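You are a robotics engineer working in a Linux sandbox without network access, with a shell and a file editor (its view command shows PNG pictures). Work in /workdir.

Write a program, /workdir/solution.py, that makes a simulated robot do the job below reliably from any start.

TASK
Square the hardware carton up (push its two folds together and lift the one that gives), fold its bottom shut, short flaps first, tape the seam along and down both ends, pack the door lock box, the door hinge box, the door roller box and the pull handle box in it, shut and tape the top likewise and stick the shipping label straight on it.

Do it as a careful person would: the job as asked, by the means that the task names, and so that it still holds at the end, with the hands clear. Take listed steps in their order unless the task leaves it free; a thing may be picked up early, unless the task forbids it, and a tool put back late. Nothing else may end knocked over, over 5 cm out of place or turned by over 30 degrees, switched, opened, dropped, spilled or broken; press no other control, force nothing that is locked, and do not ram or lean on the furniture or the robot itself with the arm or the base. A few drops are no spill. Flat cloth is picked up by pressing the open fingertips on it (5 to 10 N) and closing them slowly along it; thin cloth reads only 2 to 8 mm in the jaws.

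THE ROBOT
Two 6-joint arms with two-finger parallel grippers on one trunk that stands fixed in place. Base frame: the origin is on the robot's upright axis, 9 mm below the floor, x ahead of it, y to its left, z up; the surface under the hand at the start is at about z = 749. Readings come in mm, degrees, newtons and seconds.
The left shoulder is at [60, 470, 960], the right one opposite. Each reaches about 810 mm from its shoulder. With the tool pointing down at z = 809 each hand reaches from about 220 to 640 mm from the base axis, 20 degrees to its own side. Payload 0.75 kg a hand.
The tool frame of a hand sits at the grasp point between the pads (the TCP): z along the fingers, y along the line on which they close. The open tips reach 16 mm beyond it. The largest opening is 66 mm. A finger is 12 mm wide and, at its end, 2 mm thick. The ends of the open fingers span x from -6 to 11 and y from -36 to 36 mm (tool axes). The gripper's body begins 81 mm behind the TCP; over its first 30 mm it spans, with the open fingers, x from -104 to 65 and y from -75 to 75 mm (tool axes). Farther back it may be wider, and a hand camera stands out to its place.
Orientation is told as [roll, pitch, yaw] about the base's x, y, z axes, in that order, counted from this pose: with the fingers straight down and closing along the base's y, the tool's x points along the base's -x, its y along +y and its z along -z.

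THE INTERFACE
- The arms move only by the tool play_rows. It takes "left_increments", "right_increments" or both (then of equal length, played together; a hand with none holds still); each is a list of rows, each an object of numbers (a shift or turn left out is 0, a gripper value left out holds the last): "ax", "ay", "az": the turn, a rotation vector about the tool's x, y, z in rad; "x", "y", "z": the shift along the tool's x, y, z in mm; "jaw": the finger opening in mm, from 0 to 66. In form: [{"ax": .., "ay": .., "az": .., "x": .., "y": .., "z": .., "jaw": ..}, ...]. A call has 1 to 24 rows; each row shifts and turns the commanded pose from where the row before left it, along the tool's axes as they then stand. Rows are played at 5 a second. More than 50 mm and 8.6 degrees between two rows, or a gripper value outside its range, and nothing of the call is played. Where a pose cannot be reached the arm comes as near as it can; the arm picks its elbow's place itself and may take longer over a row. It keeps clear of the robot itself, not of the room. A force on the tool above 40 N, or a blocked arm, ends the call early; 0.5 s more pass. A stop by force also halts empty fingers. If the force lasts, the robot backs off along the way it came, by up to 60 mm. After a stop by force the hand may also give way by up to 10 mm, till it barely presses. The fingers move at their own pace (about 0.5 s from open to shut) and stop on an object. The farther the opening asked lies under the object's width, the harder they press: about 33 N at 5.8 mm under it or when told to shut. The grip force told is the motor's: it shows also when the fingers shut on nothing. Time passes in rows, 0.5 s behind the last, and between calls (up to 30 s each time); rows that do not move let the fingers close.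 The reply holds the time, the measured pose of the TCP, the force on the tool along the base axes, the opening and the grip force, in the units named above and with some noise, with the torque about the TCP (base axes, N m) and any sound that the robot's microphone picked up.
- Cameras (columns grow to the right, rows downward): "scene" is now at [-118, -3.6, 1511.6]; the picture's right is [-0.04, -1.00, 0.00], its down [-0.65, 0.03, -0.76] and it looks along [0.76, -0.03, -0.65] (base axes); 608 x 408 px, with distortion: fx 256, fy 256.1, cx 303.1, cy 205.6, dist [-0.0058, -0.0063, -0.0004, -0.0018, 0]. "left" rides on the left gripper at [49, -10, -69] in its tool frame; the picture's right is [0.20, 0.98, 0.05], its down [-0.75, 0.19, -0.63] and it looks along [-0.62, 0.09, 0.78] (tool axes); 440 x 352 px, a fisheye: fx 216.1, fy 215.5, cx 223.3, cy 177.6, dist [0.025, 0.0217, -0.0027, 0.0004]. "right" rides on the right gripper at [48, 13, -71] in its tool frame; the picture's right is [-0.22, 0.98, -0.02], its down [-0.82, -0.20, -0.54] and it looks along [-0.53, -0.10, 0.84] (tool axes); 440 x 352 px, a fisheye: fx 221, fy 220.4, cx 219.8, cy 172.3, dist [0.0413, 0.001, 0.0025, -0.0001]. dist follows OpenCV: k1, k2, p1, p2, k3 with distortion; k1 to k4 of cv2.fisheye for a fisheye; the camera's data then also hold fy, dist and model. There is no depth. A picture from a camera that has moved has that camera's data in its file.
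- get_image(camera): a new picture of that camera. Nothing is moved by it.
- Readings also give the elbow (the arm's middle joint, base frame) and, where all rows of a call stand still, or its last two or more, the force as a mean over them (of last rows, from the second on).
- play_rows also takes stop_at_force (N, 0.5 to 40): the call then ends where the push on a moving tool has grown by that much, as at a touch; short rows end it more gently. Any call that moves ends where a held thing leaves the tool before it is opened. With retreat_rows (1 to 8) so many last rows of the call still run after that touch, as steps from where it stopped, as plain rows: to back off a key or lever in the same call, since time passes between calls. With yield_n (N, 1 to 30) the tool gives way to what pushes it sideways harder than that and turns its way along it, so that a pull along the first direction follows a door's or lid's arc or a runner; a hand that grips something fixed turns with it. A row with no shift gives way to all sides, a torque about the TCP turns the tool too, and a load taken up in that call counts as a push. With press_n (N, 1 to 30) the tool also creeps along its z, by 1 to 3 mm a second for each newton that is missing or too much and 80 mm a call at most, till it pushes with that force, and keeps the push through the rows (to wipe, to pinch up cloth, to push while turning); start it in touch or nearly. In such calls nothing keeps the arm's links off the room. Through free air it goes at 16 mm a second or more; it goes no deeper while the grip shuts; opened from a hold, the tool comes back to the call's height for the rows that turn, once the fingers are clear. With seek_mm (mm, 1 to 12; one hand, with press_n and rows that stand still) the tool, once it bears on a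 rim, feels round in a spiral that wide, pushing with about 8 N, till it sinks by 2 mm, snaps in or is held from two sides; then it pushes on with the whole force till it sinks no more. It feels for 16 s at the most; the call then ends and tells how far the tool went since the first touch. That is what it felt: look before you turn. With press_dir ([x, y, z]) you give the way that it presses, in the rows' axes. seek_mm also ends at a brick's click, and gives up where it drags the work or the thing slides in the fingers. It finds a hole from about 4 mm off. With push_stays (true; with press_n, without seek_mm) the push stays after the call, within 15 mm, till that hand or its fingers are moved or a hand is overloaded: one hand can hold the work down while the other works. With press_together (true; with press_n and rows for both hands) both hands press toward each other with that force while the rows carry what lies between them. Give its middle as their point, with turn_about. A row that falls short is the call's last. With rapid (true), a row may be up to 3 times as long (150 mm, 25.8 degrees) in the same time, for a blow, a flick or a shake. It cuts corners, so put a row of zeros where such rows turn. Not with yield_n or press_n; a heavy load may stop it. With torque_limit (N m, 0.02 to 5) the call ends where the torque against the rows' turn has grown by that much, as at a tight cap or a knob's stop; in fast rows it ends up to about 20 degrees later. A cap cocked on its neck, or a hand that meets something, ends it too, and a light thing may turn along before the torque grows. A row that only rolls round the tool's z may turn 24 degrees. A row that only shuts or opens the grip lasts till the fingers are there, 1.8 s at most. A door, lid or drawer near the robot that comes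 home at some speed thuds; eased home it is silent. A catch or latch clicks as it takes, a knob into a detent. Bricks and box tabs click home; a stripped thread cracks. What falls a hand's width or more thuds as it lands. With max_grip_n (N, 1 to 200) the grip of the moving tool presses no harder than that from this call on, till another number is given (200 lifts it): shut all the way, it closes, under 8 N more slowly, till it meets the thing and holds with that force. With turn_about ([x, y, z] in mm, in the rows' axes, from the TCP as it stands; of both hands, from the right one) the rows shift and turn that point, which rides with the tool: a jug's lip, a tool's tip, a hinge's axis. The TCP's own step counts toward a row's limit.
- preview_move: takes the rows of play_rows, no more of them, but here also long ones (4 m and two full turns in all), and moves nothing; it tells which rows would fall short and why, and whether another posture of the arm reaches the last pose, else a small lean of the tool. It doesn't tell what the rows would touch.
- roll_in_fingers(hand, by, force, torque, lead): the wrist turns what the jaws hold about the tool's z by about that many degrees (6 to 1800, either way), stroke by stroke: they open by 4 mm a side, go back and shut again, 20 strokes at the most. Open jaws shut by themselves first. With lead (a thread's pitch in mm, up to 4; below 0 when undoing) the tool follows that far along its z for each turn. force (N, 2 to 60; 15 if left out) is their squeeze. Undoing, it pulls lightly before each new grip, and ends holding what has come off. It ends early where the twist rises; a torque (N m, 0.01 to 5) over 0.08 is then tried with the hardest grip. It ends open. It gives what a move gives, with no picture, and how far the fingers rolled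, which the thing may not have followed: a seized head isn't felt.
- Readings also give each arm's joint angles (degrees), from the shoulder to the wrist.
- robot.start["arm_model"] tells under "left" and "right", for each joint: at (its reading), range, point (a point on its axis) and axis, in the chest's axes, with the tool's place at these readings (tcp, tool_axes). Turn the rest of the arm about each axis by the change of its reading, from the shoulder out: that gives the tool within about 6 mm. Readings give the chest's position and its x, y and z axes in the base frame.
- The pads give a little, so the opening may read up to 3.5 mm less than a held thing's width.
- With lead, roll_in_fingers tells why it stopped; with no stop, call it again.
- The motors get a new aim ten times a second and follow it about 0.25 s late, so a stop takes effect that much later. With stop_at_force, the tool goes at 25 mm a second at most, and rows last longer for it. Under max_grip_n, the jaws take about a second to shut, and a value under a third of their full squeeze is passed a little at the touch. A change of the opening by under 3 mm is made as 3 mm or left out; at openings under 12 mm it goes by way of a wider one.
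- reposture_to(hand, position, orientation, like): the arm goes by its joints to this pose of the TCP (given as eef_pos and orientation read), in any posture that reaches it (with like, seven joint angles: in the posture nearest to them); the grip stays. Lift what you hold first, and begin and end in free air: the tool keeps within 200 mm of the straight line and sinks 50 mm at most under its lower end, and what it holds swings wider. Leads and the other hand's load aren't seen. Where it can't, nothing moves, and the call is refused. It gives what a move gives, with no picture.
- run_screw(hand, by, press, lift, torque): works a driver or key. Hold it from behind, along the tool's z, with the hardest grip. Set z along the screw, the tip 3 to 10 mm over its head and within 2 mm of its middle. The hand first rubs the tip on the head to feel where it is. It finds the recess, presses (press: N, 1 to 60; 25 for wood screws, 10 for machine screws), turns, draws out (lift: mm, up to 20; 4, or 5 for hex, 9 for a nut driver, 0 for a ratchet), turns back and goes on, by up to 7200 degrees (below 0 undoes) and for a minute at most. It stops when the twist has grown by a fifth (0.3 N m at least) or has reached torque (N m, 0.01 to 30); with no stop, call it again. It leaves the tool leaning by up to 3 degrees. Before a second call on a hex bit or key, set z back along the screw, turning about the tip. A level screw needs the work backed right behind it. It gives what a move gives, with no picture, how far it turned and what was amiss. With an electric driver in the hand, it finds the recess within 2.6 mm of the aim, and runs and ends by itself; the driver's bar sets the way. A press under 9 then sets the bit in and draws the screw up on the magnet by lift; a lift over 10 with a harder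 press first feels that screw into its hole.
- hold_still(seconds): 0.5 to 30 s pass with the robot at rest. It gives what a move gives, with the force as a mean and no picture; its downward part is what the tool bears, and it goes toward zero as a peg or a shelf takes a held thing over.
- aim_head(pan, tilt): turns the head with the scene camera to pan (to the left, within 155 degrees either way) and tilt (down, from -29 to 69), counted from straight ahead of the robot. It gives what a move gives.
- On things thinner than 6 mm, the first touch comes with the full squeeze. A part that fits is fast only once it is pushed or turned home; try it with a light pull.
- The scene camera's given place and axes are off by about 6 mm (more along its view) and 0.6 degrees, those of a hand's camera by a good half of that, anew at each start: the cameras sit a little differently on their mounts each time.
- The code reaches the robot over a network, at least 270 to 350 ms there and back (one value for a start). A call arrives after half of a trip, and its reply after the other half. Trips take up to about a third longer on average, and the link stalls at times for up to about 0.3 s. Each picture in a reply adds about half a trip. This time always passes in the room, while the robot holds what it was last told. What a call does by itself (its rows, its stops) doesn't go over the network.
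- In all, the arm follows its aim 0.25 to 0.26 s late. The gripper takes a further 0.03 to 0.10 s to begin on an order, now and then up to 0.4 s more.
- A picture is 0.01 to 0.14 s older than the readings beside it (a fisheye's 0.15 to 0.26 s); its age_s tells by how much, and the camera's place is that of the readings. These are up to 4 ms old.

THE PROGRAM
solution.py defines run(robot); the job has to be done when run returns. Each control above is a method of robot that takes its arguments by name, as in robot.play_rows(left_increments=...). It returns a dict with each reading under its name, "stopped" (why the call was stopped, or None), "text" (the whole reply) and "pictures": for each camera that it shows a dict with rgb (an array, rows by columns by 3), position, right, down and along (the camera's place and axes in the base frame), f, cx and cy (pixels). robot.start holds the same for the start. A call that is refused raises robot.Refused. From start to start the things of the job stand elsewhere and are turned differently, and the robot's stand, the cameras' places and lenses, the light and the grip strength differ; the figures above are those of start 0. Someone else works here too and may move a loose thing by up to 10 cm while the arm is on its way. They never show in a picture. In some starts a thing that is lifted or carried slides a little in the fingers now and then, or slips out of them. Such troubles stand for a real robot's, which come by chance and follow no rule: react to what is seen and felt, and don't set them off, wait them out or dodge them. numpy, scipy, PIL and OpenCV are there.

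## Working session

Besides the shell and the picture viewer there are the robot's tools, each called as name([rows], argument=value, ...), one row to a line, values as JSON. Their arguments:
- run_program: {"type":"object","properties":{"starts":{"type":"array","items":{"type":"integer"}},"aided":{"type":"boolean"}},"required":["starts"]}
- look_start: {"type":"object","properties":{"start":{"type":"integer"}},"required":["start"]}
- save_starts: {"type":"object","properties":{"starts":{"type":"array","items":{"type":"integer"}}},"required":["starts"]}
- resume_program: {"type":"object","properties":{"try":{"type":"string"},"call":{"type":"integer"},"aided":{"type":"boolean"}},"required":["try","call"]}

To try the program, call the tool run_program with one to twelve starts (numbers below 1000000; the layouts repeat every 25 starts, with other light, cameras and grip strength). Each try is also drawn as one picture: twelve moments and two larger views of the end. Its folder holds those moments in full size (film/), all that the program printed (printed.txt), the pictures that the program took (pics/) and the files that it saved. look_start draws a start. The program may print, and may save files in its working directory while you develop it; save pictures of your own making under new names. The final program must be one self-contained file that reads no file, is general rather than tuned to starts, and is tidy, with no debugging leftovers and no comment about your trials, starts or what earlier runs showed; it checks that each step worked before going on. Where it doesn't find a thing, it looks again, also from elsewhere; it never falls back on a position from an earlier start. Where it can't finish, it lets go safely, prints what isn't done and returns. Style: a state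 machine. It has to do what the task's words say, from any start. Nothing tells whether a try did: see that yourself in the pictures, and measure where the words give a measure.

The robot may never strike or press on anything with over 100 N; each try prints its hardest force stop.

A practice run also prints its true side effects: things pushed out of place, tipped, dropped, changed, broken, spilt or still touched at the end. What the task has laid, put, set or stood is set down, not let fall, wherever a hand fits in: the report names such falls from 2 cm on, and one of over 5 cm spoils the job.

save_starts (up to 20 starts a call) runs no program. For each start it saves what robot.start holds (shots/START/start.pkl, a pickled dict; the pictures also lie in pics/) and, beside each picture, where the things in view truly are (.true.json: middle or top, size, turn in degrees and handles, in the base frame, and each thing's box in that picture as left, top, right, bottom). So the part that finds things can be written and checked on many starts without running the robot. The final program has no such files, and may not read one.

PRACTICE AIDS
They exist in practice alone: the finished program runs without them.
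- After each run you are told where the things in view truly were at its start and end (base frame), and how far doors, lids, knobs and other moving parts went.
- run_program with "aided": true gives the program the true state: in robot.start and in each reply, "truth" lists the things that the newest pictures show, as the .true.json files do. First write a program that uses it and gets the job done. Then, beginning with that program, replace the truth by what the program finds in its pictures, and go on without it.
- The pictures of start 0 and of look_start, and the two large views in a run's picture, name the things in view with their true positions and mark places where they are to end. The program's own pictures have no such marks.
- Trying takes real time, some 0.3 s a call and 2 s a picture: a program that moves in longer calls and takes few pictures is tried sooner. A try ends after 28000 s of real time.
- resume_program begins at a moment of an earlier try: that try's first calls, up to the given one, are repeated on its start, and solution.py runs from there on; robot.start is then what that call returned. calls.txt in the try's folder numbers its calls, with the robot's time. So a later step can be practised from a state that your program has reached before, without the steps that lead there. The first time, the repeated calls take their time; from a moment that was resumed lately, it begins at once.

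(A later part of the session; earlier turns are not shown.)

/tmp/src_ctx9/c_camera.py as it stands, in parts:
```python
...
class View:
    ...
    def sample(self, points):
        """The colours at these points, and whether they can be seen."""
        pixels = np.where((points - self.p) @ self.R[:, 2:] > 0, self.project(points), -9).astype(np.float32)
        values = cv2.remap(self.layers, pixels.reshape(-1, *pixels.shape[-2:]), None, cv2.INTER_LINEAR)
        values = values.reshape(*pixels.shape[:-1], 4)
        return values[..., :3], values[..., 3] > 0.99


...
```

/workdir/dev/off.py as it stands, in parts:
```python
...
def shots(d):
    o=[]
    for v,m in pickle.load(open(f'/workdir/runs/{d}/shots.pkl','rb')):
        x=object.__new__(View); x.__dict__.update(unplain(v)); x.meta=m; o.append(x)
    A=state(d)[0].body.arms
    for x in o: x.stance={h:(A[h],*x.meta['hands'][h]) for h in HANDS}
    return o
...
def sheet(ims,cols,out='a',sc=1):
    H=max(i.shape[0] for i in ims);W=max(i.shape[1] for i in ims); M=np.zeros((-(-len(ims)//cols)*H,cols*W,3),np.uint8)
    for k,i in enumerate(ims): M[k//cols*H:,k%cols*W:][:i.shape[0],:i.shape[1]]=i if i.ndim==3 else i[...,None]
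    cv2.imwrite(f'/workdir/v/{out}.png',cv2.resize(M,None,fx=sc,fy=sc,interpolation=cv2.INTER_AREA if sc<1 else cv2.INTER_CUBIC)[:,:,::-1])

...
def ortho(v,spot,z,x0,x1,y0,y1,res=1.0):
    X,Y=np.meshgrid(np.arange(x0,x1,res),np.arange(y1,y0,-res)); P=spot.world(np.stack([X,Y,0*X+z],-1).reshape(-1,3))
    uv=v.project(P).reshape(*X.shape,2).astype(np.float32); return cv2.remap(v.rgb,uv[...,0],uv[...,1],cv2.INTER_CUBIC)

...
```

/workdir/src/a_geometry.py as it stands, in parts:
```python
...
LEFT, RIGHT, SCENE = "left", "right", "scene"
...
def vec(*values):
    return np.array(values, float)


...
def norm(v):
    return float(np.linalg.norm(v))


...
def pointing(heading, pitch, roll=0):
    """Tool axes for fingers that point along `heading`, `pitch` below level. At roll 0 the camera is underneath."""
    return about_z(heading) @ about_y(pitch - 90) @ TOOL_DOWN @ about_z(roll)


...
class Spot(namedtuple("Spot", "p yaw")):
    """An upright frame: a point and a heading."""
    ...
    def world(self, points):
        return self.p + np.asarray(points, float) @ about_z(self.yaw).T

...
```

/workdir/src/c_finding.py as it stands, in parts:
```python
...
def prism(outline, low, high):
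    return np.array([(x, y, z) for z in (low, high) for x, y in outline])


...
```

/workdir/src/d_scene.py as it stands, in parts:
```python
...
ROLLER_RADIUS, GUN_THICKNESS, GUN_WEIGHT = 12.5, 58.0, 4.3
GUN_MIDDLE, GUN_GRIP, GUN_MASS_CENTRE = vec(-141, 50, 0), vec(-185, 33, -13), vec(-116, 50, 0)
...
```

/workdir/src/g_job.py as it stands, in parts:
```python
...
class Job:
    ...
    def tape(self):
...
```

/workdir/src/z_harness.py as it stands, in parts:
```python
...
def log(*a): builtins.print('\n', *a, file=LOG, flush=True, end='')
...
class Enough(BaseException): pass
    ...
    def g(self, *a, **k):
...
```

```bash
cd /workdir && ./ed f <<'E'
pointing(flat.yaw + 65, 45, 90)
=>
pointing(flat.yaw + 90, 45, 90)
====
np.interp(a, (60, 140), (65, 30))
=>
np.interp(a, (25, 110), (65, 30))
====
        corners = itertools.product((13, -160), (-13, 115), (-GUN_THICKNESS / 2, GUN_THICKNESS / 2))
        return [self.p + self.R @ corner for corner in corners]
=>
        return self.p + GUN_HEAD @ self.R.T
E
./ed d <<'E'
FLAT_SHAPE =
=>
GUN_HEAD = prism([(13, -13), (13, 13), (-15, 62), (-65, 100), (-103, 115), (-160, 100), (-160, -13)], -29, 29)
FLAT_SHAPE =
E
(python3 dev/why.py 0,3,5,8 > /tmp/a.txt 2>&1 & python3 dev/why.py 17,18,16 > /tmp/b.txt 2>&1; wait); cat /tmp/a.txt /tmp/b.txt | cut -c1-300; python3 - <<'E'
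exec(open('/workdir/dev/off.py').read())
V=[v for v in shots('089_start5') if v.meta['state']=='take_gun' and v.camera==RIGHT]; t=V[0].meta['truth']['red tape gun']; g=Spot(Spot(vec(*t['centre']),t['yaw']).world(-GUN_MIDDLE),t['yaw']); o=[]
W=sorted(shots('093_start5')[:26],key=lambda v:norm((v.p-g.p)[:2]))
for v in [V[0]]+[w for w in W if w.sample(g.world([[(0,30,0)]]))[1].all()][:2]:
    im=ortho(v,g,0,-180,40,-40,140,0.7).copy(); cv2.polylines(im,[np.int32([((x+180)/.7,(140-y)/.7) for x,y,_ in GUN_HEAD[:7]])],True,(0,255,0)); o.append(im)
sheet(o,3)
E
```

```text
0 F 466,-205 360,10 -32 shH:r:ease9 | SQ 415,80 -118 take:l1/4:base-17(p32) bend:r:ease5 leave:l0/1:base-16(p13)
3 F 599,-154 360,10 -32 turn:r18/19:base9(p40) | SQ 430,60 -118 take:l1/4:base-2(p32) bend:r:ease7 leave:l0/1:base-1(p13)
5 F 550,-230 360,-5 -32 | SQ 445,20 -118
8 F 564,-187 360,-5 -32 | SQ 445,20 -118 take:l1/4:base7(p33)
17 F 538,-191 352,10 -28 turn:r18/19:base6(p40) shH:r:ease7 tpL:r15/18:base8(p54) | SQ 430,60 -118 take:l1/4:base-2(p32) take:r:ease7 bend:r:ease6 leave:l0/1:base-1(p13)
18 F 587,-271 360,-5 -32 turn:r0/19:base3(p34) | SQ 490,0 -97
16 F 459,-271 360,-5 -28 turn:r0/19:base7(p34) | SQ 475,20 -118 bend:r:ease4
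```

View /workdir/v/a.png

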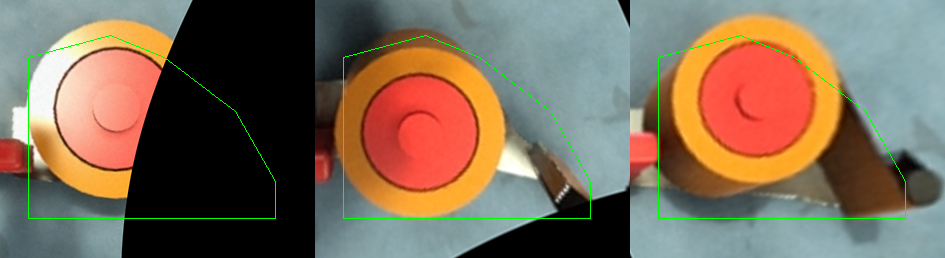

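```bash
cd /workdir && ./ed g <<'E'
for x in range(415, 515, 15) for y in range(-60, 170, 20)
                 for yaw in range(-118, -80, 7)]
=>
for x in range(420, 515, 10) for y in range(-60, 130, 15)
                 for yaw in range(-134, -85, 6)]
E
(python3 dev/why.py 0,3,5,8 > /tmp/a.txt 2>&1 & python3 dev/why.py 17,18,16,9 > /tmp/b.txt 2>&1; wait); cat /tmp/a.txt /tmp/b.txt | sed 's/F.*|//'; ./mk away
```

```text
0  SQ 420,60 -134 bend:r:ease4 leave:r:ease7
3  SQ 420,75 -128 take:l1/4:base4(p32) bend:r:ease4 leave:l0/1:base7(p32)
5  SQ 450,30 -116
8  SQ 450,30 -116 take:l1/4:base7(p33)
17  SQ 430,60 -134 take:l1/4:base7(p33) bend:r:ease4 leave:r:ease7
18  SQ 490,0 -98
16  SQ 460,30 -122 take:r:ease6 bend:r:ease5
9  SQ 490,0 -86 leave:l0/1:base7(p23)
```

run_program(starts=[5,0], aided=true)

```text
start 5: the program ran to its end; ended at 307 s after 184 calls; force stops 1, the hardest at 40 N; side effects: none; picture: runs/095_start5/film.png
truly, at the start (base frame, mm): door lock box middle [633.0, 101.0, 768.0], turned -165.0 degrees; hardware carton inside top [397.0, 149.0, 828.0], turned -115.0 degrees; door hinge box middle [649.0, 233.0, 765.0], turned -65.0 degrees; door roller box middle [395.0, 355.0, 769.0], turned 97.0 degrees; pull handle box middle [326.0, 415.0, 764.0], turned 83.0 degrees; shipping label middle [549.0, -227.0, 825.0], turned -107.0 degrees; hardware carton back wall middle [373.0, -6.0, 761.0], turned to 178.0 degrees (shut 90.0, open 0.0); hardware carton back top flap middle [454.0, -43.0, 761.0], turned to 0.0 degrees (shut 90.0, open 0.0); hardware carton back bottom flap middle [293.0, 32.0, 761.0], turned to 0.0 degrees (shut 90.0, open 0.0); hardware carton left bottom flap middle [373.0, 193.0, 758.0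], turned to 0.0 degrees (shut 90.0, open 0.0); hardware carton front bottom flap middle [357.0, 168.0, 752.0], turned to 0.0 degrees (shut 90.0, open 0.0); hardware carton left wall middle [450.0, 157.0, 758.0], turned to 2.0 degrees (shut 90.0, open 0.0); hardware carton front top flap middle [517.0, 92.0, 752.0], turned to 0.0 degrees (shut 90.0, open 0.0); hardware carton left top flap middle [527.0, 121.0, 758.0], turned to 0.0 degrees (shut 90.0, open 0.0); label feeder middle [574.0, -235.0, 787.0], turned -107.0 degrees; red tape gun middle [476.0, -419.0, 779.0], turned -27.0 degrees
truly, at the end (base frame, mm): hardware carton middle [294.0, -31.0, 876.0], turned -17.0 degrees; door lock box middle [508.0, 467.0, 768.0], turned -178.0 degrees; door hinge box middle [506.0, 357.0, 765.0], turned 0.0 degrees; door roller box middle [395.0, 355.0, 769.0], turned 97.0 degrees; pull handle box middle [326.0, 415.0, 764.0], turned 83.0 degrees; shipping label middle [549.0, -227.0, 825.0], turned -107.0 degrees; red tape gun middle [476.0, -419.0, 779.0], turned -27.0 degrees; hardware carton back bottom flap middle [368.0, 103.0, 965.0], turned to 1.1 degrees (shut 90.0, open 0.0); hardware carton back wall middle [368.0, 104.0, 876.0], turned to 102.0 degrees (shut 90.0, open 0.0); label feeder middle [574.0, -235.0, 787.0], turned -107.0 degrees; hardware carton left bottom flap middle [229.0, 69.0, 961.0], turned to 0.3 degrees (shut 90.0, open 0.0); hardware carton back top flap middle [367.0, 99.0, 788.0], turned to 7.0 degrees (shut 90.0, open 0.0); hardware carton left wall middle [229.0, 69.0, 876.0], turned to 78.0 degrees (shut 90.0, open 0.0); hardware carton front bottom flap middle [294.0, -30.0, 965.0], turned to 0.0 degrees (shut 90.0, open 0.0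); hardware carton left top flap middle [229.0, 68.0, 791.0], turned to 0.8 degrees (shut 90.0, open 0.0)
truly, parts that move: hardware carton back wall turns from 90 (shut) to 0 (open) degrees: 178 at the start, 45 to 178 on the way, 102 at the end; hardware carton back top flap turns from 90 (shut) to 0 (open) degrees: 0 at the start, 0 to 18.4 on the way, 7 at the end; hardware carton back bottom flap turns from 90 (shut) to 0 (open) degrees: 0 at the start, -0.7 to 3.4 on the way, 1.1 at the end; hardware carton left bottom flap turns from 90 (shut) to 0 (open) degrees: 0 at the start, 0 to 0.3 on the way, 0.3 at the end; hardware carton front bottom flap turns from 90 (shut) to 0 (open) degrees: 0 at the start, 0 to 0 on the way, 0 at the end; hardware carton left wall turns from 90 (shut) to 0 (open) degrees: 2 at the start, 2 to 135 on the way, 78 at the end; hardware carton front top flap turns from 90 (shut) to 0 (open) degrees: 0 at the start, -1.6 to 0.2 on the way, -1.6 at the end; hardware carton left top flap turns from 90 (shut) to 0 (open) degrees: 0 at the start, 0 to 0.8 on the way, 0.8 at the end

start 0: the program ran to its end; ended at 255 s after 169 calls; force stops 5, the hardest at 40 N; side effects: none; picture: runs/095_start0/film.png
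truly, at the start (base frame, mm): hardware carton middle [376.0, 124.0, 751.0], turned -56.0 degrees; door lock box middle [589.0, 417.0, 767.0], turned 0.0 degrees; hardware carton inside top [339.0, 99.0, 827.0], turned -56.0 degrees; door hinge box middle [386.0, 393.0, 764.0], turned -174.0 degrees; door roller box middle [343.0, 304.0, 768.0], turned -27.0 degrees; pull handle box middle [615.0, 177.0, 763.0], turned 74.0 degrees; shipping label middle [466.0, -204.0, 824.0], turned -78.0 degrees; hardware carton back bottom flap middle [385.0, -50.0, 760.0], turned to 0.0 degrees (shut 90.0, open 0.0); hardware carton back wall middle [459.0, -1.0, 760.0], turned to 178.0 degrees (shut 90.0, open 0.0); hardware carton front bottom flap middle [302.0, 75.0, 751.0], turned to 0.0 degrees (shut 90.0, open 0.0); hardware carton left bottom flap middle [289.0, 102.0, 757.0], turned to 0.0 degrees (shut 90.0, open 0.0); hardware carton left wall middle [359.0, 149.0, 757.0], turned to 2.0 degrees (shut 90.0, open 0.0); label feeder middle [491.0, -199.0, 786.0], turned -78.0 degrees; hardware carton back top flap middle [533.0, 48.0, 760.0], turned to 0.0 degrees (shut 90.0, open 0.0); hardware carton left top flap middle [430.0, 196.0, 757.0], turned to 0.0 degrees (shut 90.0, open 0.0); hardware carton front top flap middle [450.0, 173.0, 751.0], turned to 0.0 degrees (shut 90.0, open 0.0)
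truly, at the end (base frame, mm): hardware carton middle [451.0, 132.0, 751.0], turned -97.0 degrees; hardware carton inside top [407.0, 138.0, 827.0], turned -97.0 degrees; shipping label middle [465.0, -206.0, 824.0], turned -80.0 degrees; red tape gun middle [442.0, -376.0, 778.0], turned -11.0 degrees; label feeder middle [491.0, -202.0, 786.0], turned -80.0 degrees; hardware carton left bottom flap middle [371.0, 173.0, 757.0], turned to 0.0 degrees (shut 90.0, open 0.0); hardware carton left wall middle [455.0, 162.0, 757.0], turned to 2.0 degrees (shut 90.0, open 0.0); hardware carton front bottom flap middle [363.0, 144.0, 751.0], turned to 0.1 degrees (shut 90.0, open 0.0); hardware carton left top flap middle [539.0, 152.0, 757.0], turned to 0.0 degrees (shut 90.0, open 0.0)
truly, parts that move: hardware carton back bottom flap turns from 90 (shut) to 0 (open) degrees: 0 at the start, 0 to 0 on the way, 0 at the end; hardware carton back wall turns from 90 (shut) to 0 (open) degrees: 178 at the start, 178 to 178 on the way, 178 at the end; hardware carton front bottom flap turns from 90 (shut) to 0 (open) degrees: 0 at the start, 0 to 0.1 on the way, 0.1 at the end; hardware carton left bottom flap turns from 90 (shut) to 0 (open) degrees: 0 at the start, 0 to 0 on the way, 0 at the end; hardware carton left wall turns from 90 (shut) to 0 (open) degrees: 2 at the start, 2 to 2 on the way, 2 at the end; hardware carton back top flap turns from 90 (shut) to 0 (open) degrees: 0 at the start, 0 to 0 on the way, 0 at the end; hardware carton left top flap turns from 90 (shut) to 0 (open) degrees: 0 at the start, 0 to 0 on the way, 0 at the end; hardware carton front top flap turns from 90 (shut) to 0 (open) degrees: 0 at the start, 0 to 0 on the way, 0 at the end
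```

```bash
cd /workdir && cat > sm <<'E'
#!/bin/bash
# sm RUN - states and messages
for d in /workdir/runs/$1*; do echo -n "--- $(basename $d): "; grep -h '^ *==\|^ *>>\|Error\|{tape' $d/log.txt | sed -E 's/^ *== ([a-z_]*) @([0-9]*).*/\1@\2/; s/^ *#.*(\{tape[^}]*\}).*/\1/; s/^ *>> (.{0,150}).*/\n  >>\1\n/; s/Setback in //; s/stopped in row [0-9]* //; s/\(the readings.*//; s/_flaps//; s/^(calibrate|plan_[a-z_]*)@.*//' | tr '\n' ' ' | sed 's/  >>/\n  >>/g' | tr -s ' '; echo; done
E
chmod +x sm; ./sm 095
```

```text
--- 095_start0:  make_room@43 make_room@53 make_room@63 slide_flat@63 slide_flat@72 
 >>slide_flat: (left hand): the force on the tool passed its limit at 40 N slide_flat@91 
 >>slide_flat: (left hand): the force on the tool passed its limit at 40 N slide_flat@110 
 >>slide_flat: (left hand): the force on the tool passed its limit at 40 N slide_flat@129 
 >>slide_flat: (left hand): the force on the tool passed its limit at 40 N slide_flat@148 
 >>slide_flat: (left hand): the force on the tool passed its limit at 40 N finish@167 
 >>Not done: square up the carton; shut and tape the bottom; pack the boxes; shut and tape the top; stick on the label == end t=252 cpu=24 
--- 095_start5:  make_room@43 make_room@53 make_room@63 slide_flat@63 slide_flat@72 square@76 stand_up@84 true_up@97 fold_short@101 
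 >>fold_short: (right hand): the force on the tool passed its limit at 40 N fold_short@122 
 >>fold_short: the right hand cannot work at [ 449. -9. 1039.] fold_short@137 
 >>fold_short: the right hand cannot work at [ 448. -9. 1039.] fold_short@152 
 >>fold_short: the right hand cannot work at [ 451. -9. 1039.] fold_short@167 
 >>fold_short: the right hand cannot work at [ 450. -8. 1039.] finish@182 
 >>Not done: shut and tape the bottom; pack the boxes; shut and tape the top; stick on the label == end t=304 cpu=21 
```

```bash
cd /workdir && ./lg 095_start5 '== true_up' 270 | sed -n 2,12p | sed 's/STOP.*after th/STOP/' | grep -v '>>'; ./lg 095_start0 '== slide_flat @72' 270 | sed -n 2,7p| sed 's/the force.*after th//' | grep -v '>>'; grep -o 'STOP stopped in row [0-9]*' runs/095_start5/log.txt; ./sv 095_start5 59,60,61
```

```text
 == true_up @97 t=182
 #98 |l 269,138,1054 |r 268,-150,1054 (slr53) {carton 2,-3 1° s-3 3,2,3,2}
 == fold_short_flaps @101 t=184
 #102 |l 268,140,1054 |r 267,-147,1055 (slr56) {carton 2,-3 1° s-4 3,2,4,2}
 #106 |l 361,87,1033 f-8,10,-5
 #107 |r 461,-63,1027 e3,-3,-1 (slr59) {carton 1,-2 1° s-3 1,2,4,1}
 #111 |l 363,87,973 g2.3 C 359,2,877 y-31 w88
 #112 |l 373,104,969 e11,17,-4 g2.9 |r 444,-32,965 e19,-7,65 g8.3 STOP C 353,41,874 y-25 w62 bb=3 rb=-25 bt=18 rt=-6
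 #113 |l 373,102,970 C 332,34,886 y-17 w78 up-6,-57,1 rb=-15 bt=7 rt=-2
 #114 |l 367,103,1016 e1,-3,8 C 332,35,886 y-17 w78 up-6,-57,1 rb=-15 bt=7 rt=-2
 == slide_flat @72 t=126
 #73 |l 342,151,963 |r 352,-40,962 (slr41) {flat -1,0 1°}
 #77 |l 392,141,804 g19.8 |r 448,-32,806 f-8,-9,3 (slr44) {flat 1,1 1°}
 #81 |l 409,143,763 e-38,-1,-43 dq10 |r 437,-35,767 e44,-8,-39 f-9,-8,3 STOP stopped in row 11 (left hand): e C 427,56,757 y-93 w2
 #82 |l 407,140,766 e-2,-3,3
STOP stopped in row 23
```

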